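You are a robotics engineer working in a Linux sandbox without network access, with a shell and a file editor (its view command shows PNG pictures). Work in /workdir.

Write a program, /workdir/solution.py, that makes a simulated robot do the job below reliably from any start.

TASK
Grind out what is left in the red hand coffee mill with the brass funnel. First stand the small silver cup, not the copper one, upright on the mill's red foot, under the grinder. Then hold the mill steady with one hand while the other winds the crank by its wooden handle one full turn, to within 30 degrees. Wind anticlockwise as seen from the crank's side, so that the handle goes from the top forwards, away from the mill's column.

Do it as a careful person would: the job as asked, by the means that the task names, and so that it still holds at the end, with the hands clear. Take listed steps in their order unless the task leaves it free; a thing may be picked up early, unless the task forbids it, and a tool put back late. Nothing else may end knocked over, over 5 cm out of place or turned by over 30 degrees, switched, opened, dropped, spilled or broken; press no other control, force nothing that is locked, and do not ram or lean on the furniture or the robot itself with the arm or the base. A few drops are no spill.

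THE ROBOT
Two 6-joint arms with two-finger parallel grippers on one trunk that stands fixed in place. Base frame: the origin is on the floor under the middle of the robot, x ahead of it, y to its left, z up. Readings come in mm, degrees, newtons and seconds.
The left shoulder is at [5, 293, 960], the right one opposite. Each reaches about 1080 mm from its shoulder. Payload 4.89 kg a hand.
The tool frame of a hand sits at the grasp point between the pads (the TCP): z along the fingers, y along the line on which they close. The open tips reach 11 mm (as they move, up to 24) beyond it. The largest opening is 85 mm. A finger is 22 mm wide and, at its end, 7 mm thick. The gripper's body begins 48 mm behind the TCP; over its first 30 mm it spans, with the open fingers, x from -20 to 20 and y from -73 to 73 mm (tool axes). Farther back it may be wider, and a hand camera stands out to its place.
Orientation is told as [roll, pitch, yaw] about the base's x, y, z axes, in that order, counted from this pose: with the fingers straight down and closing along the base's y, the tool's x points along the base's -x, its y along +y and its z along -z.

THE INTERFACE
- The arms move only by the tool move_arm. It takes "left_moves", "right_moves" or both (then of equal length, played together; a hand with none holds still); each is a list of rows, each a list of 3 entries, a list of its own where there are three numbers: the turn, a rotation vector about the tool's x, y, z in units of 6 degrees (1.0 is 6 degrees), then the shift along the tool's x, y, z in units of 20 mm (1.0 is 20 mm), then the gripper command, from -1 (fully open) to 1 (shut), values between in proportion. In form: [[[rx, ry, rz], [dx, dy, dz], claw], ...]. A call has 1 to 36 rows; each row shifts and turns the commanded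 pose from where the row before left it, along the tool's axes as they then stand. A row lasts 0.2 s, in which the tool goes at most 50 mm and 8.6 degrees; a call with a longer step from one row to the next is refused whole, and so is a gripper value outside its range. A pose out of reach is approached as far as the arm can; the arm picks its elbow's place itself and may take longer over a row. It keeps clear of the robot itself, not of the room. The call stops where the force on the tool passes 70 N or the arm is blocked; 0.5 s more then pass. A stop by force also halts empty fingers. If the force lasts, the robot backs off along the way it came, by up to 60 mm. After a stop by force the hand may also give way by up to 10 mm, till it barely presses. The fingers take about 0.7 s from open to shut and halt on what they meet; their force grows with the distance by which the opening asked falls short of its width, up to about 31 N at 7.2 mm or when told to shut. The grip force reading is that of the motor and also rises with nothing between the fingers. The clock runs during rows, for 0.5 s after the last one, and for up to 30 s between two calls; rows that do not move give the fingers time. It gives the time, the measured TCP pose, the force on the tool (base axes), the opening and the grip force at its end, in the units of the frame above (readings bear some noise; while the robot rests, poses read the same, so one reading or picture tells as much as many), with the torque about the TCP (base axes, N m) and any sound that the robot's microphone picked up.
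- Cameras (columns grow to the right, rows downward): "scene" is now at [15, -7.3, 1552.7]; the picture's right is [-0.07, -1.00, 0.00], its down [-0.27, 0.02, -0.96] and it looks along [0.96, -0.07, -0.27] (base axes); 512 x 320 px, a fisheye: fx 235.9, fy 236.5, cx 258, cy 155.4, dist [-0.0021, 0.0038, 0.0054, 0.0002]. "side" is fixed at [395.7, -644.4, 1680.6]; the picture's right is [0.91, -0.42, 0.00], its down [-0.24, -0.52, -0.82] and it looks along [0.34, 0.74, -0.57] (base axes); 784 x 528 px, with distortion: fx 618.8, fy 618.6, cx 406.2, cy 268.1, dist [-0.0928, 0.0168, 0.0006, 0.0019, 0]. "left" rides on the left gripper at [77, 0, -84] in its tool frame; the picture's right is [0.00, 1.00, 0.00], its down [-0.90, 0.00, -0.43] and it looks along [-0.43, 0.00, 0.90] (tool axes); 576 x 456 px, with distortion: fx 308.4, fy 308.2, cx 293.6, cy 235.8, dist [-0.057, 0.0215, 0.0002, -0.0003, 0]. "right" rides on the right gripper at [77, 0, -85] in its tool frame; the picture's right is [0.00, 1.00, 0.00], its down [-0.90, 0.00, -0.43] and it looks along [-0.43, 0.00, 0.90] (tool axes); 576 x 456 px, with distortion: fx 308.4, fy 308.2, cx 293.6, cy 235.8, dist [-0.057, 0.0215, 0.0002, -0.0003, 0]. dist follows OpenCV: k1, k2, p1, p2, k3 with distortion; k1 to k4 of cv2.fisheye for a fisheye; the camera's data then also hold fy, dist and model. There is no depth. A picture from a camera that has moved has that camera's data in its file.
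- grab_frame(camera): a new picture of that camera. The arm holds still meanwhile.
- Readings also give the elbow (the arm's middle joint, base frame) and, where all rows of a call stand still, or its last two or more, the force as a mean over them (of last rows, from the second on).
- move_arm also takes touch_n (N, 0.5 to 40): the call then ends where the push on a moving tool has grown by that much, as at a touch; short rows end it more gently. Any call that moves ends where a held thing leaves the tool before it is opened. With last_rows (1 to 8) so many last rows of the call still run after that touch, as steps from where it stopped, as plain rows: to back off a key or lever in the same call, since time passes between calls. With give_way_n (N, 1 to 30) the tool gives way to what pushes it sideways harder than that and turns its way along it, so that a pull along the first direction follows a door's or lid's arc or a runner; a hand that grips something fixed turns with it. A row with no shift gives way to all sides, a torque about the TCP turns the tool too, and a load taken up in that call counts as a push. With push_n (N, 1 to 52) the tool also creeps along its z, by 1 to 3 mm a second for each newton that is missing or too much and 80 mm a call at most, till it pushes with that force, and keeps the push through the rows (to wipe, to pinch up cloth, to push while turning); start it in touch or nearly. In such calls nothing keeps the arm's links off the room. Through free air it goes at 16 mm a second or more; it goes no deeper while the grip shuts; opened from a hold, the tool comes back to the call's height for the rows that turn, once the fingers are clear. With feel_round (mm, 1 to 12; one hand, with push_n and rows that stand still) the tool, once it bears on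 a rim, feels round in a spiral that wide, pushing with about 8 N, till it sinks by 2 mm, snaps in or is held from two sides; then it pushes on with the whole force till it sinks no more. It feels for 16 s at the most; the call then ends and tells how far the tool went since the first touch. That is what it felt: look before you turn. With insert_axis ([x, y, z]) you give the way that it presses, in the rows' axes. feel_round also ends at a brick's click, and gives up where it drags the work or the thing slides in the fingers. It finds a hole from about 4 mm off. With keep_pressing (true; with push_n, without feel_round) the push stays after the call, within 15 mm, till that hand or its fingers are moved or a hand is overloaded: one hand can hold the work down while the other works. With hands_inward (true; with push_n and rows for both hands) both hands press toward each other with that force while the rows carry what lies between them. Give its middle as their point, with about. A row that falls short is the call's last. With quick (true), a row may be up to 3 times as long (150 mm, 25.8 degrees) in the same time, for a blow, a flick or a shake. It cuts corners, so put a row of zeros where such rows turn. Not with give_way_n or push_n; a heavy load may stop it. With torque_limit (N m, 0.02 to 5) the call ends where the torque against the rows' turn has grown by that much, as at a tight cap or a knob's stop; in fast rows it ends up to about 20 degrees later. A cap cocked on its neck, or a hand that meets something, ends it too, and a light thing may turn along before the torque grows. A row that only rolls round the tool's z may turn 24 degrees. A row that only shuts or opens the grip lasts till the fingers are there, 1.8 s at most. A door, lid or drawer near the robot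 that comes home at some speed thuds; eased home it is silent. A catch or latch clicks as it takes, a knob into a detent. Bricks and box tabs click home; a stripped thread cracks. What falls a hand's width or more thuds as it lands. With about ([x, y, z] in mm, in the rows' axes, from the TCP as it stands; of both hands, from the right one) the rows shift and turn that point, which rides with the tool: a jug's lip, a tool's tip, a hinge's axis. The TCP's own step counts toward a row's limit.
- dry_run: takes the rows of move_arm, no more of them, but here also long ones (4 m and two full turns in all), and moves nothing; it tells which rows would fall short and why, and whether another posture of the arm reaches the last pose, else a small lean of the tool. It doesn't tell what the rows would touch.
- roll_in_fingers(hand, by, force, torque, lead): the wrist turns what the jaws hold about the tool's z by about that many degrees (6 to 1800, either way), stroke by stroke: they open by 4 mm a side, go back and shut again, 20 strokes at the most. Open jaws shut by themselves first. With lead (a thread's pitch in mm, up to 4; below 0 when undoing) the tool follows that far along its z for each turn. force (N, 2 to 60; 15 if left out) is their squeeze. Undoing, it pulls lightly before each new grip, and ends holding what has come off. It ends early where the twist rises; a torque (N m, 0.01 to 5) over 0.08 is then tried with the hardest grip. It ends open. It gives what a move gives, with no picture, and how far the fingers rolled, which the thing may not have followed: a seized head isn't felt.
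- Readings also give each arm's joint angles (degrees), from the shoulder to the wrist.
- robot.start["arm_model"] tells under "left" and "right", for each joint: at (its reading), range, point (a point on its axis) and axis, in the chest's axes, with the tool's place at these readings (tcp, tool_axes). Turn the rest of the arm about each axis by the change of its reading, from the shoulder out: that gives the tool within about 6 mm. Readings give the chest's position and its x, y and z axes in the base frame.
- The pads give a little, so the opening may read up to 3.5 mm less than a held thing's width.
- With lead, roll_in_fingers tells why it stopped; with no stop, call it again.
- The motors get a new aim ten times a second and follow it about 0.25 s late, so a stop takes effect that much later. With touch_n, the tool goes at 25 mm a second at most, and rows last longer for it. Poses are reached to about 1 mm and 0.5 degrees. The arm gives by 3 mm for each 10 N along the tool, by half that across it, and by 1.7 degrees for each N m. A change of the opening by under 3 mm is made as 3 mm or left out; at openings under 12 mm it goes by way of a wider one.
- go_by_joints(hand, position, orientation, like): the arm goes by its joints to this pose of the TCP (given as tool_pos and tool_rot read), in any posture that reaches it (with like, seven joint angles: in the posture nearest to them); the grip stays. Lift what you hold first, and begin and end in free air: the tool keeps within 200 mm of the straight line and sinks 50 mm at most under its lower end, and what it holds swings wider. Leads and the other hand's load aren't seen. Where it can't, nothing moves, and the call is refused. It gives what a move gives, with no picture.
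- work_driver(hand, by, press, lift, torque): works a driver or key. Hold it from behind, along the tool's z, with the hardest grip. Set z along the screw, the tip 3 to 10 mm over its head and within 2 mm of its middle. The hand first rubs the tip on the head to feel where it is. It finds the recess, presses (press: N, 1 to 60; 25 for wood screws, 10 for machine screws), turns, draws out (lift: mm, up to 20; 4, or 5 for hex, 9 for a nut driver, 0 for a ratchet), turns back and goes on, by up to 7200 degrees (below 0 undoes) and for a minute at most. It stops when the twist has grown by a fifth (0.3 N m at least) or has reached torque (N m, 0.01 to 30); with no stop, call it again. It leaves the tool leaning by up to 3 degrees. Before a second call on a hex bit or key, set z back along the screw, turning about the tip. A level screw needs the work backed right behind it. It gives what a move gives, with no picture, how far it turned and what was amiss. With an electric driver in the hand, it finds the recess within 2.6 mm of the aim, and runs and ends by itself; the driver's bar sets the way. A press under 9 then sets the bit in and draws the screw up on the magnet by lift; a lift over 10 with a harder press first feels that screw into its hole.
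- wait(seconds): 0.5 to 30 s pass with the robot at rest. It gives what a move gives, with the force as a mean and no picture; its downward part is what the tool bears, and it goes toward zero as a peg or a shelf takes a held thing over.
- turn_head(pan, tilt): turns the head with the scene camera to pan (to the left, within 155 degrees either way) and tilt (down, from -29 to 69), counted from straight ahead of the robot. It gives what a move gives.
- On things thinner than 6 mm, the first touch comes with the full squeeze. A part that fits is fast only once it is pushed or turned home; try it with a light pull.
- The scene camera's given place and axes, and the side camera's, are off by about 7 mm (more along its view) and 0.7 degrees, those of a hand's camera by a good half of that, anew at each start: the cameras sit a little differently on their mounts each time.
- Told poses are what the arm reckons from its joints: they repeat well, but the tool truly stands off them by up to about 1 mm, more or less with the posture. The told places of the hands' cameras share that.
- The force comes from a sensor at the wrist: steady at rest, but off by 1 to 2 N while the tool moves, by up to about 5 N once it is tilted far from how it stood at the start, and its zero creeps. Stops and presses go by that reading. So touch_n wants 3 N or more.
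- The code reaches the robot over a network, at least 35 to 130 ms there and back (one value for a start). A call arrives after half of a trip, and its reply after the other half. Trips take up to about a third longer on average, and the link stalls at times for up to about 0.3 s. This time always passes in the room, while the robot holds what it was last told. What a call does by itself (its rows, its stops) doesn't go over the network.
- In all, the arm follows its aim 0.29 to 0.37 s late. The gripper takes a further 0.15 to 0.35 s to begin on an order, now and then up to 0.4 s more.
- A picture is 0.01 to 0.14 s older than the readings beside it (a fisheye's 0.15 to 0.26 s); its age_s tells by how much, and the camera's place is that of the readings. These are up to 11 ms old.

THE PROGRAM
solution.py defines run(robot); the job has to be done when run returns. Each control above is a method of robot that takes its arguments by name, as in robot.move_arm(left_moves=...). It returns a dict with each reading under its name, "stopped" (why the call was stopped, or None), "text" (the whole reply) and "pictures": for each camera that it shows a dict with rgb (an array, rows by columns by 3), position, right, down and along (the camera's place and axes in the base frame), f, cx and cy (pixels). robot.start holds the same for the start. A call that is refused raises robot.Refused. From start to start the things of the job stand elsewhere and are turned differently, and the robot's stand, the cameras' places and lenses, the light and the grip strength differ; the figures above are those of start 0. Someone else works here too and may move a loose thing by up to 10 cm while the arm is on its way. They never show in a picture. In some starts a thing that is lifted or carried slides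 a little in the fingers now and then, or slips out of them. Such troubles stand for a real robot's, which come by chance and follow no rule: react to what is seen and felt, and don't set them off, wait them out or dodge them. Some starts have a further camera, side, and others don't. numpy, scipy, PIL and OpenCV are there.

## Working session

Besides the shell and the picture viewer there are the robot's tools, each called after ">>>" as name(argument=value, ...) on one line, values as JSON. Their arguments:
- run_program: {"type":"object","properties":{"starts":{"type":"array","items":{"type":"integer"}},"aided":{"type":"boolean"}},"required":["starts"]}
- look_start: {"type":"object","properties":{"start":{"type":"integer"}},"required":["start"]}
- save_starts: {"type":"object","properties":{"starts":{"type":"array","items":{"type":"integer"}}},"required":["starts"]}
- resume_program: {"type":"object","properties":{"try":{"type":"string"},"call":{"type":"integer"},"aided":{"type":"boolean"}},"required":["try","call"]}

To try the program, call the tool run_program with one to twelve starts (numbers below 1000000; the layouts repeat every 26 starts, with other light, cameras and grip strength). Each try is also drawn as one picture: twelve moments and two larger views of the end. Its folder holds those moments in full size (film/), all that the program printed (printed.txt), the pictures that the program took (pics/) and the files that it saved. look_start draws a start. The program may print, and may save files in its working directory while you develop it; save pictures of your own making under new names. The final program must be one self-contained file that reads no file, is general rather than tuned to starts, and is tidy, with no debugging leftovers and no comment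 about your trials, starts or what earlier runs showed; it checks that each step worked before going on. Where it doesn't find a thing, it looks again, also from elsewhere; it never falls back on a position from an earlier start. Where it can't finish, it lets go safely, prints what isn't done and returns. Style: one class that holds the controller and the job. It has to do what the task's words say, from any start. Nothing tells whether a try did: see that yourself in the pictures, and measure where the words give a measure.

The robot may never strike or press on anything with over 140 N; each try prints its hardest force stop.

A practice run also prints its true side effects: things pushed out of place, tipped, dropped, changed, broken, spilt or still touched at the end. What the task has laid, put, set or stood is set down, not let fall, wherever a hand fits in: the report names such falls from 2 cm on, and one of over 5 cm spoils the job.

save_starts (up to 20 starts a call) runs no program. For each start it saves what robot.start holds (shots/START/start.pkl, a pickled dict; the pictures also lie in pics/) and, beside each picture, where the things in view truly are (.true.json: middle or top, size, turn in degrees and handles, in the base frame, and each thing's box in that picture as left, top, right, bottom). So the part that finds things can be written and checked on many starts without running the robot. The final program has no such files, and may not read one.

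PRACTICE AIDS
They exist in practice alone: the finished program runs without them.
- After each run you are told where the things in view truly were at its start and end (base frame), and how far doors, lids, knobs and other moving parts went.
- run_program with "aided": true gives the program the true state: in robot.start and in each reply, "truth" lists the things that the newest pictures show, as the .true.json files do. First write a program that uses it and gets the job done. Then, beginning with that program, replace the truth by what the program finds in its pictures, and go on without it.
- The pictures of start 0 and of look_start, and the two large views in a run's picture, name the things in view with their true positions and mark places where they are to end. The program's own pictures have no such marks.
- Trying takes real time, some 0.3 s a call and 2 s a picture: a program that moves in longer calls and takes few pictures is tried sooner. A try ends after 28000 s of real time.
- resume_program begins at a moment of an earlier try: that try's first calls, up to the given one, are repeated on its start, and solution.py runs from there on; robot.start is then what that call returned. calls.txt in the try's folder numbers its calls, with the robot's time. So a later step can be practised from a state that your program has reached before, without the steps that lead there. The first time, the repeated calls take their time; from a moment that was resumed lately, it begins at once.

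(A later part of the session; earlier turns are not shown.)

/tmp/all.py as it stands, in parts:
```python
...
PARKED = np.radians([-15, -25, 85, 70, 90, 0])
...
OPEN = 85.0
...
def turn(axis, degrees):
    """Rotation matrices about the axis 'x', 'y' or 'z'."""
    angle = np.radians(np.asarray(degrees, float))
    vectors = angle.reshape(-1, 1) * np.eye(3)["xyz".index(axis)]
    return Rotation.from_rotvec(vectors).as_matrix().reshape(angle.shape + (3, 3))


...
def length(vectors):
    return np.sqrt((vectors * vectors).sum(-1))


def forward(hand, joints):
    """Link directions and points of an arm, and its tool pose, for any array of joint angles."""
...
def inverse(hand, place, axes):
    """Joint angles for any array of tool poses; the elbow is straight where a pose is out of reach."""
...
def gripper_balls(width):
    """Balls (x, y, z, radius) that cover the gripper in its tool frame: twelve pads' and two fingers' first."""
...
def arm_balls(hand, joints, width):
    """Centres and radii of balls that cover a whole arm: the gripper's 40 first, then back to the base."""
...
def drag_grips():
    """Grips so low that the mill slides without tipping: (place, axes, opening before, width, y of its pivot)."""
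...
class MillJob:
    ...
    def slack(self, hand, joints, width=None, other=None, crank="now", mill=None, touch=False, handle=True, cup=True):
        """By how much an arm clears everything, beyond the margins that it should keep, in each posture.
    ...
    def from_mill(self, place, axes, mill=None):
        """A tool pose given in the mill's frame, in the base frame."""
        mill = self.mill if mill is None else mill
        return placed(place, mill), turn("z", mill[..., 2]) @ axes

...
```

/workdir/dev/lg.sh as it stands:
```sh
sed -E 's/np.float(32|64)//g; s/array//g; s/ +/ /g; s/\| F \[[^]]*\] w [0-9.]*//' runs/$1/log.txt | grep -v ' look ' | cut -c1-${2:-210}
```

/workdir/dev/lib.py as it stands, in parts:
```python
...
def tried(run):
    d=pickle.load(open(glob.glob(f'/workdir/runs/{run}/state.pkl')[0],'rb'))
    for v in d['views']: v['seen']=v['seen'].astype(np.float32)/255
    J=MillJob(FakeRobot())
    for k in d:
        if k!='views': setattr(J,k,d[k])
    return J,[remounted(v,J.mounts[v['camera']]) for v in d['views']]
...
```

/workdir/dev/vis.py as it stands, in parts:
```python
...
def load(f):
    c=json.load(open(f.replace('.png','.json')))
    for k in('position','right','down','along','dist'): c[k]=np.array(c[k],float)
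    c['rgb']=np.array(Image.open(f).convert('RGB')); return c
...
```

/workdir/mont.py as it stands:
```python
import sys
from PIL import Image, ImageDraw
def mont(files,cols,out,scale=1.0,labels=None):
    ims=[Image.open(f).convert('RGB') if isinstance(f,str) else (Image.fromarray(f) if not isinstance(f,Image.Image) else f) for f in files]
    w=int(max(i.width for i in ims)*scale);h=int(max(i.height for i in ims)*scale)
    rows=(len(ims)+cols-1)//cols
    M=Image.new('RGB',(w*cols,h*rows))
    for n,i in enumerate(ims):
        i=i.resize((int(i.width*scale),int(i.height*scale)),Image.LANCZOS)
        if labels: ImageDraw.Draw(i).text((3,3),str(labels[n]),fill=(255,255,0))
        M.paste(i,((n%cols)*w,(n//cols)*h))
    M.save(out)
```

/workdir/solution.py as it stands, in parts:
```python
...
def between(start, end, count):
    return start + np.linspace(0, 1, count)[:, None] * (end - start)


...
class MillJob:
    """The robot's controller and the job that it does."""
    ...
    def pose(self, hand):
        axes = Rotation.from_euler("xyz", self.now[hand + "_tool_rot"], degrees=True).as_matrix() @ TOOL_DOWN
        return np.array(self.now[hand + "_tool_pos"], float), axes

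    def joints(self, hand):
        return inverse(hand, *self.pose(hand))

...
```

View /workdir/runs/024_start9/pics/000_side.png

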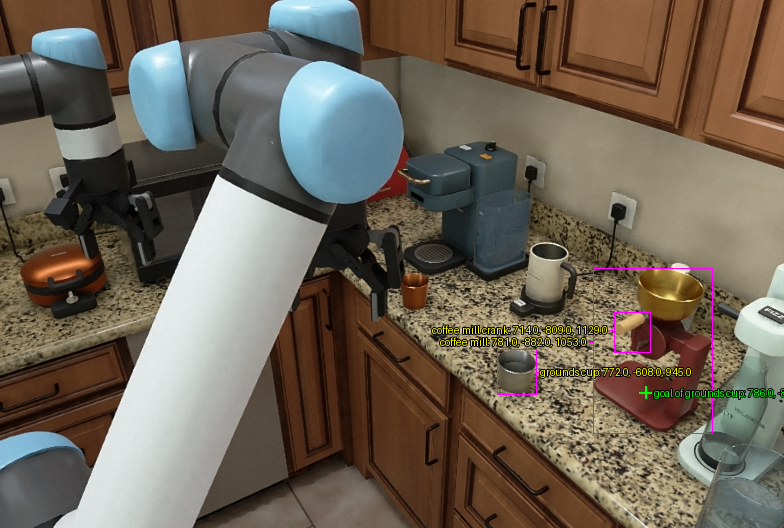

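```bash
cd /workdir && sh dev/lg.sh 023_start4 230 | awk '$1>=412 && $1<=600' | cut -c1-230
```

```text
412.3 seen [ 766.9 -516.1 112.7] 0.7506038647342995 359.28467091963654
412.3 on foot 0.09303256 on worktop 0.24435036
412.3 stock [ 766.9 -516.1 112.7] [ 767.7 -520. 929. ] 359.28467091963654 [ 568.9 -561.4 915. ] -44.72676045526484
412.3 > drag_mill
412.3 > approach right
418.3 grip 54 right [ 384.9 -368.1 1320.5] F [ 0.8 -0.2 -0.3] T [0.03, 0.09, 0.03] w 54.4 0.1  CUP [771.0, -522.0, 959.0] -39.0 0 MILL [759.0, -519.0, 1053.0] 113.0 0 CR 359.1
424.9 mill [-3. 3.8 1.4] 0.82
428.6 move err [-0.1 -1. 0.3] right [ 686.4 -532.2 1015.3] F [ 0.3 -0.9 0.3] T [0.06, 0.02, 0.02] w 54.4 0.1  CUP [771.0, -522.0, 959.0] -39.0 0 MILL [759.0, -519.0, 1053.0] 113.0 0 CR 359.1
430.7 grip 0 right [ 684.4 -532.8 1015.2] F [-7.9 -3.1 -0.1] T [-0.14, -0.08, 0.58] w 32.8 34.4  CUP [771.0, -522.0, 959.0] -39.0 0 MILL [759.0, -519.0, 1053.0] 113.0 0 CR 359.1
431.7 move err [0. 0. 0.] right [ 684.4 -532.8 1015.2] F [-3. -2.9 3. ] T [-0.1, -0.01, 0.38] w 32.8 34.1  CUP [771.0, -522.0, 959.0] -39.0 0 MILL [759.0, -519.0, 1053.0] 113.0 0 CR 359.1
436.7 move err [2.2 7.7 0.3] right [ 676.3 -556.4 1015.3] F [ 7. 14.5 1.8] T [0.22, -0.01, 0.19] w 32.8 34.4  CUP [761.0, -533.0, 959.0] -32.0 0 MILL [749.0, -532.0, 1053.0] 120.0 0 CR 359.1
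436.7 want [ 751.8 -538.6 120.2]
441.9 move err [1.9 7.4 0.4] right [ 665.9 -588.7 1015.4] F [ 7.7 15.1 1.4] T [-0.1, -0.16, 0.27] w 32.8 33.5  CUP [746.0, -554.0, 959.0] -24.0 0 MILL [734.0, -555.0, 1053.0] 128.0 0 CR 359.1
441.9 want [ 737.7 -560.6 127.7]
446.9 move err [1.8 7.4 0.1] right [ 657.9 -619.3 1015.1] F [ 6.4 16.7 3. ] T [-0.08, 0.23, -0.07] w 32.8 33.7  CUP [733.0, -573.0, 959.0] -17.0 0 MILL [720.0, -576.0, 1053.0] 136.0 0 CR 359.1
446.9 want [ 724.5 -581.9 135.2]
451.7 move err [1.3 6.9 0.1] right [ 651.3 -648.9 1015.1] F [ 5.1 15.5 0.7] T [0.01, -0.13, 0.68] w 32.8 33.6  CUP [719.0, -593.0, 959.0] -9.0 0 MILL [707.0, -597.0, 1053.0] 143.0 0 CR 359.1
451.7 want [ 712.1 -602.5 142.7]
455.3 move err [1.8 6.4 0.1] right [ 643.1 -666.9 1015.1] F [ 8.4 14.8 -0.5] T [0.13, 0.28, 0.18] w 32.8 34.3  CUP [711.0, -610.0, 959.0] -9.0 0 MILL [698.0, -614.0, 1053.0] 143.0 0 CR 359.1
455.3 want [ 703.3 -620. 142.7]
458.9 move err [ 1.4 6.8 -0.1] right [ 633.9 -684. 1014.9] F [ 8.4 14.9 -0.6] T [-0.06, 0.06, 0.15] w 32.8 34.0  CUP [702.0, -627.0, 959.0] -9.0 0 MILL [689.0, -632.0, 1053.0] 143.0 0 CR 359.1
458.9 want [ 694.6 -637.5 142.7]
462.5 move err [0.8 6.8 0.3] right [ 624.6 -701.5 1015.3] F [ 9.5 14.4 -0.5] T [0.14, 0.23, 0.22] w 32.8 33.3  CUP [693.0, -644.0, 959.0] -8.0 0 MILL [679.0, -649.0, 1053.0] 143.0 0 CR 359.1
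462.5 want [ 685.8 -655. 142.7]
466.1 move err [0.6 7.2 0.1] right [ 615.6 -718.6 1015.1] F [ 6.6 17. 0. ] T [0.18, 0.29, 0.38] w 32.8 33.8  CUP [684.0, -660.0, 959.0] -8.0 0 MILL [670.0, -666.0, 1053.0] 143.0 0 CR 359.1
466.1 want [ 677.1 -672.5 142.7]
473.3 move err [-0.2 -1.6 0.1] right [ 586.5 -697.9 1015.1] F [ 8.7 -8.7 2.3] T [0.18, 0.16, 0.6] w 33.2 33.4  CUP [669.0, -663.0, 959.0] -25.0 0 MILL [654.0, -665.0, 1053.0] 126.0 0 CR 359.2
473.3 want [ 662.6 -665.8 123.9]
480.5 move err [-1.8 -1.7 0. ] right [ 570.3 -661.5 1015. ] F [ 4.7 -10.9 4.9] T [0.04, 0.17, 0.81] w 33.2 33.8  CUP [660.0, -656.0, 959.0] -44.0 0 MILL [645.0, -653.0, 1053.0] 108.0 0 CR 359.2
480.5 want [ 653.8 -655.3 105.2]
487.7 move err [-4.2 -2.5 -0.6] right [ 568.7 -623.5 1014.4] F [ 1. -14.3 7.1] T [0.05, 0.22, 0.91] w 33.2 33.6  CUP [655.0, -648.0, 959.0] -62.0 0 MILL [642.0, -641.0, 1053.0] 89.0 0 CR 359.2
487.7 want [ 651.6 -643. 86.4]
494.9 move err [-19.9 -36.1 -0.7] right [ 568.9 -621. 1014.3] F [ 1.2 -6.2 6.1] T [0.51, 0.59, 0.2] w 33.2 33.7  CUP [655.0, -648.0, 959.0] -62.0 0 MILL [642.0, -641.0, 1053.0] 89.0 0 CR 359.2
494.9 want [ 656.4 -631.1 67.7]
499.7 move err [-21.8 -23.8 -1.1] right [ 593.3 -626.2 1013.9] F [-15.6 3.3 4.5] T [-0.02, 0.19, 0.2] w 32.8 33.8  CUP [679.0, -656.0, 959.0] -64.0 0 MILL [666.0, -647.0, 1053.0] 88.0 0 CR 359.2
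499.7 want [ 682.6 -648.6 67.7]
504.5 move err [-38.2 -8.9 -1.5] right [ 603.1 -628.8 1013.5] F [-16.4 4.4 2.4] T [0.18, 0.17, -0.43] w 32.8 34.6  CUP [689.0, -658.0, 959.0] -64.0 0 MILL [676.0, -650.0, 1053.0] 88.0 0 CR 359.2
504.5 want [ 708.9 -666.1 67.7]
509.3 move err [-64.5 8.5 -1.5] right [ 603.1 -628.9 1013.5] F [-14.7 2.8 3.9] T [0.35, 0.24, 0.01] w 32.8 33.7  CUP [689.0, -658.0, 959.0] -64.0 0 MILL [676.0, -650.0, 1053.0] 88.0 0 CR 359.2
509.3 want [ 735.1 -683.6 67.7]
514.1 move err [-60.4 18.3 -2.2] right [ 633.4 -636.6 1012.8] F [-14.8 3.1 3.4] T [0.4, 0.09, 0.11] w 32.8 33.1  CUP [719.0, -666.0, 959.0] -64.0 0 MILL [707.0, -658.0, 1053.0] 88.0 0 CR 359.2
514.1 want [ 761.4 -701.1 67.7]
520.1 move err [-45.7 18.3 -2.3] right [ 634.5 -670.9 1012.7] F [-1.8 8.8 0.7] T [0.29, -0.04, -0.93] w 33.2 33.0  CUP [725.0, -679.0, 959.0] -51.0 0 MILL [711.0, -674.0, 1053.0] 100.0 0 CR 359.0
520.1 want [ 757.1 -716.9 82.2]
526.1 move err [-34.3 18.9 -2.4] right [ 641.2 -706.9 1012.6] F [-4.6 7.6 2.9] T [-0.18, 0.16, -0.49] w 33.2 33.7  CUP [731.0, -691.0, 959.0] -37.0 0 MILL [715.0, -689.0, 1053.0] 114.0 0 CR 358.9
526.1 want [ 756.9 -733.4 96.7]
532.1 move err [-23.3 22.9 -2.9] right [ 656.9 -739.5 1012.1] F [-8.3 6.3 3.1] T [-0.16, -0.1, -0.16] w 33.2 33.4  CUP [739.0, -701.0, 959.0] -23.0 0 MILL [723.0, -703.0, 1053.0] 129.0 0 CR 358.8
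532.1 want [ 760.9 -749.3 111.2]
538.1 move err [-13.6 28.7 -3.3] right [ 680.3 -768. 1011.7] F [-8.6 6.8 3.9] T [0.07, 0.24, -0.64] w 33.2 34.1  CUP [748.0, -709.0, 959.0] -8.0 0 MILL [733.0, -714.0, 1053.0] 143.0 0 CR 358.8
538.1 want [ 768.8 -763.8 125.8]
542.9 move err [-5.3 38.7 -3.6] right [ 702.2 -786.7 1011.4] F [-10.5 11.4 -0.6] T [-0.21, 0.0, 0.94] w 33.2 34.1  CUP [763.0, -722.0, 959.0] -4.0 0 MILL [749.0, -728.0, 1053.0] 148.0 0 CR 358.7
545.1 grip 54 right [ 702.1 -786.8 1011.4] F [ 0.5 -0.6 -0.4] T [-0.03, 0.01, 0.02] w 53.6 0.1  CUP [763.0, -722.0, 959.0] -4.0 0 MILL [749.0, -728.0, 1053.0] 148.0 0 CR 358.7
547.3 move err [ 3.7 -4.8 -1.2] right [ 657. -756.2 1034.4] F [ 1.1 -1.2 -0.6] T [0.0, 0.03, 0.02] w 53.6 0.0  CUP [763.0, -722.0, 959.0] -4.0 0 MILL [749.0, -728.0, 1053.0] 148.0 0 CR 358.7
547.3 > take_stock
590.1 seen [ 753.6 -723.4 148.2] 0.8230719377835386 359.28467091963654
590.1 on foot 0.3561414 on worktop 0.20446448
590.1 stock [ 753.6 -723.4 148.2] [ 760.2 -718.8 929. ] 359.28467091963654 [ 568.9 -561.4 915. ] -44.72676045526484
590.1 > drag_mill
590.1 > approach right
590.1 grip 54 right [ 385.2 -368.6 1319.7] F [ 1.3 -0.5 -0.2] T [0.09, 0.17, 0.04] w 53.6 0.0  CUP [763.0, -722.0, 959.0] -4.0 0 MILL [749.0, -728.0, 1053.0] 148.0 0 CR 358.7
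```

```bash
cd /workdir && grep -n "48[0-9]\.\|49[0-9]\.\|50[0-9]\.\|51[0-4]\." runs/023_start4/calls.txt | cut -c1-330 | head -20; cat > dev/t30.py <<'E'
exec(open('/workdir/dev/lib.py').read())
J,V=tried('023_start4')
for g in drag_grips()[9:11]:
  print(g[0],g[1].round(2).tolist())
for gi in range(len(drag_grips())):
  g=drag_grips()[gi]
  if g[0][0]!=-17: continue
  print(gi)
  for m in ([653.8,-655.3,105.2],[651.6,-643,86.4],[656.4,-631.1,67.7],[682.6,-648.6,67.7],[735.1,-683.6,67.7]):
    p,a=J.from_mill(*g[:2],np.array(m)); q=inverse('right',p,a); print(p.round(),np.degrees(q).round(), J.slack('right',q,36,other=(PARKED,OPEN),mill=np.array(m),touch=True,cup=False).round())
E
python dev/t30.py
```

```text
193:193 480.5 s move_arm
194:194 487.7 s move_arm
195:195 494.9 s move_arm
196:196 499.7 s move_arm
197:197 504.5 s move_arm
198:198 509.3 s move_arm
199:199 514.1 s move_arm
[ 17.  80. 100.] [[0.37, -0.0, -0.93], [-0.0, -1.0, 0.0], [-0.93, 0.0, -0.37]]
[-17.  80. 100.] [[-0.37, 0.0, 0.93], [0.0, 1.0, 0.0], [-0.93, 0.0, -0.37]]
2
[ 581. -693. 1015.] [ -51.   54.   42.   20.   66. -175.] -70.0
[ 571. -655. 1015.] [ -55.   40.   69.   34.   52. -171.] -64.0
[ 576. -616. 1015.] [ -57.   27.   90.   47.   37. -163.] -64.0
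[ 602. -634. 1015.] [ -56.   31.   84.   46.   36. -163.] -64.0
[ 655. -669. 1015.] [ -54.   39.   70.   42.   34. -161.] -64.0
6
[ 581. -693. 1015.] [-51.  54.  42.  20.  66.   5.] -64.0
[ 571. -655. 1015.] [-55.  40.  69.  34.  52.   9.] -64.0
[ 576. -616. 1015.] [-57.  27.  90.  47.  37.  17.] -64.0
[ 602. -634. 1015.] [-56.  31.  84.  46.  36.  17.] -64.0
[ 655. -669. 1015.] [-54.  39.  70.  42.  34.  19.] -64.0
10
[ 581. -693. 1015.] [ -50.   48.   49.   31.   67. -170.] -64.0
[ 571. -655. 1015.] [ -54.   35.   72.   45.   54. -163.] -64.0
[ 576. -616. 1015.] [ -56.   22.   93.   61.   40. -151.] -64.0
[ 602. -634. 1015.] [ -55.   26.   87.   60.   39. -150.] -64.0
[ 655. -669. 1015.] [ -53.   34.   75.   57.   37. -148.] -64.0
14
[ 581. -693. 1015.] [-50.  48.  49.  31.  67.  10.] -64.0
[ 571. -655. 1015.] [-54.  35.  72.  45.  54.  17.] -64.0
[ 576. -616. 1015.] [-56.  22.  93.  61.  40.  29.] -64.0
[ 602. -634. 1015.] [-55.  26.  87.  60.  39.  30.] -64.0
[ 655. -669. 1015.] [-53.  34.  75.  57.  37.  32.] -64.0
```

```bash
cd /workdir && cat > dev/t30.py <<'E'
exec(open('/workdir/dev/lib.py').read())
J,V=tried('023_start4'); J.corner,J.counter_axes,J.clutter,J.mill,J.cup=J.maps[2]; J.clutter=J.clutter.astype(np.float32)
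for gi in range(len(drag_grips())):
  g=drag_grips()[gi]
  if g[0][0]!=17: continue
  print(gi)
  for m in ([653.8,-655.3,105.2],[651.6,-643,86.4],[654,-637,77],[656.4,-631.1,67.7],[682.6,-648.6,67.7],[735.1,-683.6,67.7]):
    p,a=J.from_mill(*g[:2],np.array(m)); q=inverse('right',p,a); print(p.round(),np.degrees(q).round(), J.slack('right',q,36,other=(PARKED,OPEN),mill=np.array(m),touch=True,cup=False).round(), forward('right',q)['elbow'].round(), forward('right',q)['centre'].round())
E
python dev/t30.py; python - <<'E'
import pickle
d=pickle.load(open('/workdir/shots/9/start.pkl','rb'))
for k,v in d['arm_model'].items():
    print(k)
    print(v if not isinstance(v,dict) else {a:(b if a!='joints' else '') for a,b in v.items()})
    if isinstance(v,dict) and 'joints' in v:
        for j in v['joints']: print(j)
E
head -c 600 runs/023_start4/printed.txt
```

```text
1
[ 572. -660. 1015.] [-19.  31. 122. 223. 144.  17.] -15.0 [ 269. -491. 1323.] [ 510. -431. 1065.]
[ 573. -621. 1015.] [-11.  28. 117. 176. 166.  59.] -42.0 [ 257. -458. 1335.] [ 588. -385. 1065.]
[ 580. -602. 1015.] [ -9.  23. 107. 111. 167. 110.] -55.0 [ 224. -445. 1351.] [ 633. -372. 1065.]
[ 589. -585. 1015.] [ -7.  28.  91.  69. 161. 142.] 9.0 [ 259. -446. 1335.] [ 679. -366. 1065.]
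[ 615. -603. 1015.] [ -9.  31.  87.  70. 162. 139.] 0.0 [ 276. -453. 1324.] [ 705. -384. 1065.]
[ 668. -638. 1015.] [-11.  37.  78.  72. 164. 134.] -16.0 [ 311. -469. 1299.] [ 757. -419. 1065.]
5
[ 572. -660. 1015.] [ -19.   31.  122.  223.  144. -163.] -15.0 [ 269. -491. 1323.] [ 510. -431. 1065.]
[ 573. -621. 1015.] [ -11.   28.  117.  176.  166. -121.] -42.0 [ 257. -458. 1335.] [ 588. -385. 1065.]
[ 580. -602. 1015.] [ -9.  23. 107. 111. 167. -70.] -55.0 [ 224. -445. 1351.] [ 633. -372. 1065.]
[ 589. -585. 1015.] [ -7.  28.  91.  69. 161. -38.] 4.0 [ 259. -446. 1335.] [ 679. -366. 1065.]
[ 615. -603. 1015.] [ -9.  31.  87.  70. 162. -41.] 0.0 [ 276. -453. 1324.] [ 705. -384. 1065.]
[ 668. -638. 1015.] [-11.  37.  78.  72. 164. -46.] -16.0 [ 311. -469. 1299.] [ 757. -419. 1065.]
9
[ 572. -660. 1015.] [-20.  23. 124. 202. 139.  28.] 6.0 [ 213. -476. 1353.] [ 513. -443. 1106.]
[ 573. -621. 1015.] [-12.  21. 116. 157. 156.  68.] 6.0 [ 206. -452. 1358.] [ 587. -397. 1106.]
[ 580. -602. 1015.] [-10.  20. 108. 120. 158.  98.] 6.0 [ 204. -445. 1359.] [ 630. -384. 1106.]
[ 589. -585. 1015.] [ -9.  24.  95.  89. 154. 123.] 6.0 [ 231. -446. 1348.] [ 674. -377. 1106.]
[ 615. -603. 1015.] [-10.  27.  91.  90. 155. 121.] 6.0 [ 250. -453. 1339.] [ 700. -395. 1106.]
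[ 668. -638. 1015.] [-12.  33.  82.  92. 156. 116.] 6.0 [ 289. -469. 1315.] [ 753. -430. 1106.]
13
[ 572. -660. 1015.] [ -20.   23.  124.  202.  139. -152.] 6.0 [ 213. -476. 1353.] [ 513. -443. 1106.]
[ 573. -621. 1015.] [ -12.   21.  116.  157.  156. -112.] 6.0 [ 206. -452. 1358.] [ 587. -397. 1106.]
[ 580. -602. 1015.] [-10.  20. 108. 120. 158. -82.] 6.0 [ 204. -445. 1359.] [ 630. -384. 1106.]
[ 589. -585. 1015.] [ -9.  24.  95.  89. 154. -57.] 6.0 [ 231. -446. 1348.] [ 674. -377. 1106.]
[ 615. -603. 1015.] [-10.  27.  91.  90. 155. -59.] 6.0 [ 250. -453. 1339.] [ 700. -395. 1106.]
[ 668. -638. 1015.] [-12.  33.  82.  92. 156. -64.] 6.0 [ 289. -469. 1315.] [ 753. -430. 1106.]
left
{'at': [40.48, 21.1, 0.0, 26.69, 47.78, 90.0, 40.45], 'range': [[-170.0, 170.0], [-95.0, 112.0], [0.0, 0.0], [2.0, 164.0], [-66.0, 273.0], [-170.0, 170.0], [-175.0, 175.0]], 'point': [[60.0, 420.0, 0.0], [-29.6, 315.0, 0.0], [-29.6, 315.0, 0.0], [171.8, 315.4, 396.5], [392.7, 126.9, 659.9], [310.2, 30.3, 659.9], [386.3, -34.6, 559.9]], 'axis': [[0.0, 0.0, -1.0], [0.6492, 0.7607, 0.0], [0.0, 0.0, 0.0], [0.6492, 0.7607, 0.0], [-0.6492, -0.7607, 0.0], [0.7607, -0.6492, 0.0], [0.0001, 0.0, 1.0]], 'slides': [False, False, False, False, False, False, False], 'tcp': [386.3, -34.6, 417.9], 'tool_axes': [[-1.0, 0.0006, 0.0001], [0.0006, 1.0, 0.0], [-0.0001, 0.0, -1.0]]}
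right
{'at': [-35.31, -24.66, 0.0, 60.03, 35.37, 90.04, -35.35], 'range': [[-170.0, 170.0], [-95.0, 112.0], [0.0, 0.0], [2.0, 164.0], [-66.0, 273.0], [-170.0, 170.0], [-175.0, 175.0]], 'point': [[60.0, -420.0, 0.0], [139.8, -307.4, 0.0], [139.8, -307.4, 0.0], [-80.6, -311.8, 386.3], [104.6, -443.0, 705.9], [178.0, -339.4, 705.9], [259.5, -397.2, 605.9]], 'axis': [[0.0, 0.0, 1.0], [0.578, 0.816, 0.0], [0.0, 0.0, 0.0], [0.578, 0.816, 0.0], [-0.578, -0.816, 0.0], [-0.816, 0.578, 0.0001], [-0.0006, -0.0006, -1.0]], 'slides': [False, False, False, False, False, False, False], 'tcp': [259.4, -397.3, 463.8], 'tool_axes': [[-1.0, -0.0006, 0.0006], [-0.0006, 1.0, -0.0006], [-0.0006, -0.0006, -1.0]]}
```

```bash
cd /workdir && cat dev/e4.py | head -50; cat > dev/e5.py <<'E'

def run(robot):
    np.set_printoptions(suppress=True, linewidth=200, precision=1)
    MillJob.note=lambda *a:0
    J=MillJob(robot); J.opening['right']=0.
    print(robot.start['text'][:900])
    g=[g for g in drag_grips() if g[0][0]==17]
    m0=np.array([651.6,-643,86.4]); m1=np.array([656.4,-631.1,67.7])
    p,a=J.pose('right')
    g=min(g,key=lambda g: np.abs(J.from_mill(*g[:2],m0)[1]-a).sum())
    print(g[1].round(2), np.degrees(J.joints('right')))
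    rows=[]; place,axes=p,a
    for m in between(m0,m1,7)[1:]:
        goal,ga=J.from_mill(*g[:2],m)
        spin=Rotation.from_matrix(axes.T@ga).as_rotvec(degrees=True)
        rows.append([(spin/6).tolist(),(axes.T@(goal-place)/20).tolist(),1.0]); place,axes=goal,ga
    print(robot.dry_run(right_moves=rows)['text'])
    r=robot.move_arm(right_moves=rows)
    print(r['text'], r['stopped'], list(r))
E
cat src/*.py dev/e5.py > solution.py
```

```text
def run(robot):
    x = X(robot)
    T = {t['name']: t for t in robot.start['truth']}
    m = np.array(T['coffee mill foot']['top']); m[2] = 915
    c = np.array(T['grounds cup']['centre']); c[2] = 915
    yaw = T['coffee mill']['yaw']
    M = Rot.from_euler('z', yaw, degrees=True).as_matrix()
    W = lambda v: m + M @ np.array(v, float)
    def tr():
        t = {t['name']: t for t in robot.grab_frame(camera='side')['truth']}
        print('   truth', t['coffee mill']['centre'], t['coffee mill']['yaw'], t['coffee mill']['tilt'], t['coffee mill crank']['now'], t.get('grounds cup', {}).get('centre'), t.get('grounds cup', {}).get('tilt'))
    x.go('right', [300, -400, 1350], tool_R(0, 90))
    R = tool_R(-10, 40); g = c + [0, 0, 36]
    x.go('left', g - 110 * R[:, 2], R); x.pic('left')
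    x.go('left', g, R, step=12); x.pic('left')
    x.grip('left', 0); tr()
    x.go('left', g + [0, 0, 20], step=5); x.pic('left')
    az = -55; R = tool_R(az, 40); d = np.array([np.cos(np.radians(az)), np.sin(np.radians(az)), 0])
    x.go('left', m - 140 * d + [0, 0, 56], R, step=20); x.pic('left')
    x.go('left', m - 48 * d + [0, 0, 56], R, step=12); tr()
    x.go('left', m - 48 * d + [0, 0, 47], R, step=2, touch_n=4); tr()
    x.grip('left', -1)
    x.go('left', m - 120 * d + [0, 0, 50], R, step=12); x.pic('left'); tr()
    x.grip('left', 0.2)
    x.go('left', m - 80 * d + [0, 0, 50], R, step=5); tr()
    x.go('left', m - 55 * d + [0, 0, 50], R, step=5); tr(); x.pic('left')
    x.go('left', m - 140 * d + [0, 0, 56], R, step=20); x.grip('left', -1); x.pic('left')
    x.go('left', [550, 300, 1300], tool_R(-10, 50))
    R = tool_R(yaw - 90, 50); g = W([0, 80, 162])
    x.go('right', g - 90 * R[:, 2] + [-200, 0, 50], R)
    x.go('right', g - 90 * R[:, 2], R); x.pic('right')
    x.go('right', g, R, step=12)
    x.grip('right', 1); tr()
    for dd in ([0, 0, 4], [0, 0, 8], [0, 0, 14], [0, 0, 0], [0, 20, 0], [0, 40, 0], [-20, 40, 0], [-40, 40, 0], [0, 0, 0]):
        x.go('right', g + dd, R, step=4); tr()
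    x.grip('right', -1); tr()
    x.go('right', g - 90 * R[:, 2], R)
    x.grip('left', 0.2)
    R = tool_R(-25, 55); g = m + [0, 0, 266] + 58 * R[:, 1]
    x.go('left', g - 80 * R[:, 2], R); x.pic('left')
    x.go('left', g, R, step=5, touch_n=8); x.pic('left')
    x.grip('left', 1); tr()
    x.grip('left', 0.2)
    x.go('left', g - 80 * R[:, 2], R); tr()
```

>>> resume_program(try="023_start4", call=194, aided=true)

```text
start 4: the program ran to its end; ended at 489 s after 2 calls; force stops 0; side effects: mill is still touched; picture: runs/025_start4/film.png
truly, at the start (base frame, mm): grounds cup middle [717.0, -540.0, 945.0], turned -28.0 degrees; coffee mill foot top [768.0, -762.0, 929.0], turned 126.0 degrees; coffee mill middle [762.0, -767.0, 1053.0], turned 126.0 degrees; coffee mill crank middle [710.0, -682.0, 1129.0], turned to -0.0 degrees (shut 0.0, open 360.0)
truly, at the end (base frame, mm): grounds cup middle [655.0, -648.0, 959.0], turned -62.0 degrees; coffee mill foot top [650.0, -641.0, 929.0], turned 89.0 degrees; coffee mill middle [642.0, -641.0, 1053.0], turned 89.0 degrees; coffee mill crank middle [650.0, -541.0, 1129.0], turned to 359.2 degrees (shut 0.0, open 360.0); carbonating bottle middle [541.0, -923.0, 1045.0], turned -135.0 degrees; tea cabinet top drawer middle [726.0, -726.0, 778.0], slid to 0.0 (shut 0.0, open 420.0); water pitcher middle [324.0, -914.0, 1010.0], turned -135.0 degrees; soda maker head middle [549.0, -929.0, 1226.0], slid to 0.7 (shut 0.0, open 41.0); soda maker middle [576.0, -958.0, 1105.0], turned -135.0 degrees; fizz button middle [541.0, -923.0, 1254.0], slid to -0.0 (shut 0.0, open 2.0); frother button middle [981.0, -535.0, 941.0], slid to -0.0 (shut 0.0, open 2.0)
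truly, parts that move: coffee mill crank turns from 0 (shut) to 360 (open) degrees: -0 at the start, -2.7 to 359.2 on the way, 359.2 at the end; brewer lid turns from 0 (shut) to 95 (open) degrees: -0 at the start, -0 to -0 on the way, -0 at the end; fizz button slides from 0 (shut) to 2 (open) mm: -0 at the start, -0 to -0 on the way, -0 at the end; soda maker head slides from 0 (shut) to 41 (open) mm: 0.7 at the start, 0.7 to 0.7 on the way, 0.7 at the end; ice maker lid turns from 0 (shut) to 92 (open) degrees: -0 at the start, -0 to -0 on the way, -0 at the end; frother button slides from 0 (shut) to 2 (open) mm: -0 at the start, -0 to -0 on the way, -0 at the end; tea cabinet top drawer slides from 0 (shut) to 420 (open) mm: 0 at the start, 0 to 0 on the way, 0 at the end; pod cabinet drawer slides from 0 (shut) to 420 (open) mm: 0 at the start, 0 to 0 on the way, 0 at the end
time: 487.7
left_tool_pos: [382.3, 366.5, 1321.3]
left_tool_rot: [0.1, -10.3, 14.9]
left_contact_force: [-0.1, -0.1, -0.2]
left_torque: [0.0, -0.04, 0.0]
left_width: 56.4
left_grasp_force: 0.1
left_joint angles: [-14.7, -25.3, 0.0, 85.1, 70.0, 90.1, 0.2]
left_elbow: [-114.0, 367.0, 1344.1]
right_tool_pos: [568.8, -623.5, 1014.2]
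right_tool_rot: [0.0, -68.3, -91.9]
right_contact_force: [1.0, -14.3, 7.1]
right_torque: [0.05, 0.22, 0.91]
right_width: 33.2
right_grasp_force: 33.7
right_joint angles: [-12.7, 20.9, 0.0, 118.1, 164.2, 155.9, 62.7]
right_elbow: [209.1, -446.0, 1356.8]
right joints allow a turn about the tool's z of: [0.0, 0.0]
chest position: [-0.3, -0.1, 960.0]
chest axes: [[1.0, 0.0, 0.0001], [0.0, 1.0, 0.0003], [-0.0001, -0.0003, 1.0]]
head pan, tilt: [-45.5, 35.0]
[[ 0.4 -0.  -0.9]
 [-0.  -1.   0. ]
 [-0.9  0.  -0.4]] [-12.7  20.9 118.1 164.2 155.9  62.8]
right hand would fall short: row 1, 2, 3, 4, 5, 6 (row 1: the arm would meet the robot's body; short by 11.0 mm and 5.0 degrees; another posture of the arm reaches the last pose)
time: 488.8
left_tool_pos: [382.3, 366.6, 1321.2]
left_tool_rot: [0.1, -10.3, 14.9]
left_contact_force: [0.1, -0.1, -0.1]
left_torque: [-0.01, 0.01, -0.01]
left_width: 56.4
left_grasp_force: 0.0
left_joint angles: [-14.7, -25.3, 0.0, 85.1, 70.0, 90.1, 0.2]
left_elbow: [-114.0, 367.0, 1344.1]
right_tool_pos: [568.8, -623.1, 1014.1]
right_tool_rot: [0.0, -68.3, -91.8]
right_contact_force: [0.2, -11.4, 8.3]
right_torque: [-0.2, 0.01, 1.15]
right_width: 33.2
right_grasp_force: 33.8
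right_joint angles: [-12.6, 20.8, 0.0, 118.1, 164.0, 155.9, 62.8]
right_elbow: [209.1, -446.0, 1356.8]
right hand out of reach, approached as far as the arm can: row 1 (row 1: the arm would meet the robot's body; short by 11.0 mm and 5.0 degrees)
right joints allow a turn about the tool's z of: [0.0, 0.0]
chest position: [-0.3, -0.1, 960.0]
chest axes: [[1.0, 0.0, 0.0001], [0.0, 1.0, 0.0002], [-0.0001, -0.0002, 1.0]]
head pan, tilt: [-45.5, 35.0] None ['stopped', 'text', 'time', 'left_tool_pos', 'left_tool_rot', 'left_contact_force', 'left_torque', 'left_width', 'left_grasp_force', 'left_joint angles', 'left_elbow', 'right_tool_pos', 'right_tool_rot', 'right_contact_force', 'right_torque', 'right_width', 'right_grasp_force', 'right_joint angles', 'right_elbow', 'right hand out of reach, approached as far as the arm can', "right joints allow a turn about the tool's z of", 'chest position', 'chest axes', 'head pan, tilt', 'truth', 'pictures']
```

```bash
cd /workdir && cat > dev/t31.py <<'E'
exec(open('/workdir/dev/lib.py').read())
def gaps(q,w=33):
    c,r=arm_balls('right',q,w)
    D=length(c[:40,None]-c[None,40:])-r[:40,None]-r[None,40:]
    out=[]
    for j in range(0,12):
        i=D[:34,j].argmin(); out.append(f"{40+j}:{i}:{D[i,j]:.0f}")
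    return ' '.join(out)
print(gripper_balls(33)[30:].round())
for q in ([-12.7,20.9,118.1,164.2,155.9,62.8],[-20,23,124,202,139,28],[-12,21,116,157,156,68],[-10,20,108,120,158,98],[-9,24,95,89,154,123],[-12,33,82,92,156,116]):
    print(q,gaps(np.radians(q)))
g=drag_grips()[9]
for p,yaw in (([593.3,-626.2,1014],86.),([603.1,-628.8,1013.5],86.),([633.4,-636.6,1013],86.),([634.5,-670.9,1013],100.)):
    q=inverse('right',np.array(p),turn('z',yaw)@g[1]); print(np.degrees(q).round(),gaps(q))
E
python dev/t31.py
```

```text
[[ -42.   -7.  -94.   17.]
 [ -42.   -7. -110.   17.]
 [  80.    0.  -99.   19.]
 [  52.    0. -113.   10.]
 [   0.    0. -120.   42.]
 [   0.    0. -148.   42.]
 [   0.    0. -176.   42.]
 [   0.    0. -204.   42.]
 [   0.    0. -232.   42.]
 [   0.    0. -260.   42.]]
[-12.7, 20.9, 118.1, 164.2, 155.9, 62.8] 40:33:84 41:33:93 42:33:110 43:29:76 44:29:50 45:25:32 46:25:17 47:25:59 48:25:104 49:25:150 50:31:195 51:31:240
[-20, 23, 124, 202, 139, 28] 40:33:77 41:33:81 42:32:91 43:33:70 44:33:62 45:29:58 46:25:52 47:25:78 48:29:112 49:29:151 50:31:188 51:31:228
[-12, 21, 116, 157, 156, 68] 40:33:85 41:33:96 42:29:113 43:29:75 44:29:49 45:25:32 46:25:18 47:25:62 48:25:107 49:25:154 50:31:201 51:31:247
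[-10, 20, 108, 120, 158, 98] 40:31:80 41:31:92 42:31:110 43:31:71 44:31:45 45:31:30 46:31:27 47:31:67 48:31:114 49:31:162 50:31:210 51:31:258
[-9, 24, 95, 89, 154, 123] 40:31:75 41:31:83 42:31:99 43:31:60 44:31:33 45:31:18 46:31:17 47:31:56 48:31:103 49:31:151 50:31:199 51:31:247
[-12, 33, 82, 92, 156, 116] 40:31:76 41:31:86 42:31:102 43:31:63 44:31:35 45:31:20 46:31:18 47:31:59 48:31:107 49:31:155 50:25:202 51:25:248
[-12.  23. 113. 155. 157.  69.] 40:33:85 41:33:96 42:29:113 43:29:75 44:29:49 45:25:31 46:25:17 47:25:61 48:25:107 49:25:154 50:25:201 51:31:247
[-12.  24. 111. 155. 157.  69.] 40:33:85 41:33:96 42:29:113 43:29:75 44:29:49 45:25:31 46:25:17 47:25:61 48:25:107 49:25:154 50:25:201 51:31:248
[-12.  27. 106. 153. 157.  68.] 40:33:85 41:33:96 42:29:113 43:29:75 44:29:49 45:25:31 46:25:17 47:25:62 48:25:107 49:25:154 50:25:202 51:25:250
[-18.  29. 112. 190. 145.  36.] 40:33:79 41:33:83 42:32:95 43:33:70 44:29:60 45:29:49 46:25:38 47:25:70 48:25:109 49:25:151 50:31:194 51:31:236
```

```bash
cd /workdir && python - <<'E'
import glob,re
import numpy as np
for f in sorted(glob.glob('runs/0*/log.txt')):
    if int(f[5:8])<14: continue
    L=open(f).read().split('\n'); n=0
    for i,l in enumerate(L):
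        m=re.search(r'move err \[([^\]]*)\]',l)
        if m:
            e=np.array(m.group(1).split(),float)
            tail=l.split('| F')[1].split('w')[1][5:40].strip()
            if np.linalg.norm(e)>11 and (tail=='' or tail.startswith('CUP') or tail.startswith('MILL') or tail[0].isdigit() and len(tail)<3):
                n+=1
                if n<3: print(f,re.sub(' +',' ',l)[:150], '<<', [x for x in L[:i] if ' > ' in x][-1])
E
```

```text
runs/019_start4/log.txt 150.2 move err [-1.5 -9.4 -7.3] right [ 814.9 -545.5 1007.7] F [ -1.5 -14. -2.8] T [-0.11, -0.1, -0.39] w 32.8 33.5 | F [-0.4 -0.1 0.2] w 85.2 CUP [87 << 101.2 > approach right
runs/019_start5/log.txt 277.8 move err [ 6.6 -30.3 -16.3] right [ 545.7 -548.7 1022.9] F [ 3.2 -1.3 -1.7] T [-0.12, 0.15, -0.46] w 53.6 0.1 | F [ 0.2 -0.3 -0.4] w 85.1 CUP [6 << 199.1 > approach right
runs/023_start15/log.txt 446.5 move err [ -2.8 -11.3 0.5] left [ 783.3 446.2 1057.5] F [ -0.2 -15.3 3.2] T [0.46, -0.12, -0.64] w 70.0 33.6 | F [ 0.2 0.2 -0.6] w 56.4 CUP [790 << 396.5 > approach left
runs/023_start4/log.txt 494.9 move err [-19.9 -36.1 -0.7] right [ 568.9 -621. 1014.3] F [ 1.2 -6.2 6.1] T [0.51, 0.59, 0.2] w 33.2 33.7 | F [ 0.1 0.1 -0.2] w 56.4 CUP [655.0, << 412.3 > approach right
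runs/023_start4/log.txt 499.7 move err [-21.8 -23.8 -1.1] right [ 593.3 -626.2 1013.9] F [-15.6 3.3 4.5] T [-0.02, 0.19, 0.2] w 32.8 33.8 | F [ 0.1 -0.1 -0.1] w 56.4 CUP [679 << 412.3 > approach right
runs/023_start5/log.txt 218.7 move err [ 5.9 -9.2 1.3] right [ 611.1 -762.4 1016.3] F [ -2.3 -17.5 4.7] T [0.04, 0.54, -0.8] w 32.7 37.1 | F [ 0.4 -0.3 -0.4] w 85.1 CUP [673. << 118.8 > approach right
runs/023_start5/log.txt 231.1 move err [ 9.5 -9.6 0.1] right [ 649.7 -684.1 1015.1] F [ -4.1 -17.7 4.3] T [-0.09, 0.09, -0.47] w 32.7 37.7 | F [ 0.3 0. -0.5] w 85.1 CUP [712. << 118.8 > approach right
```

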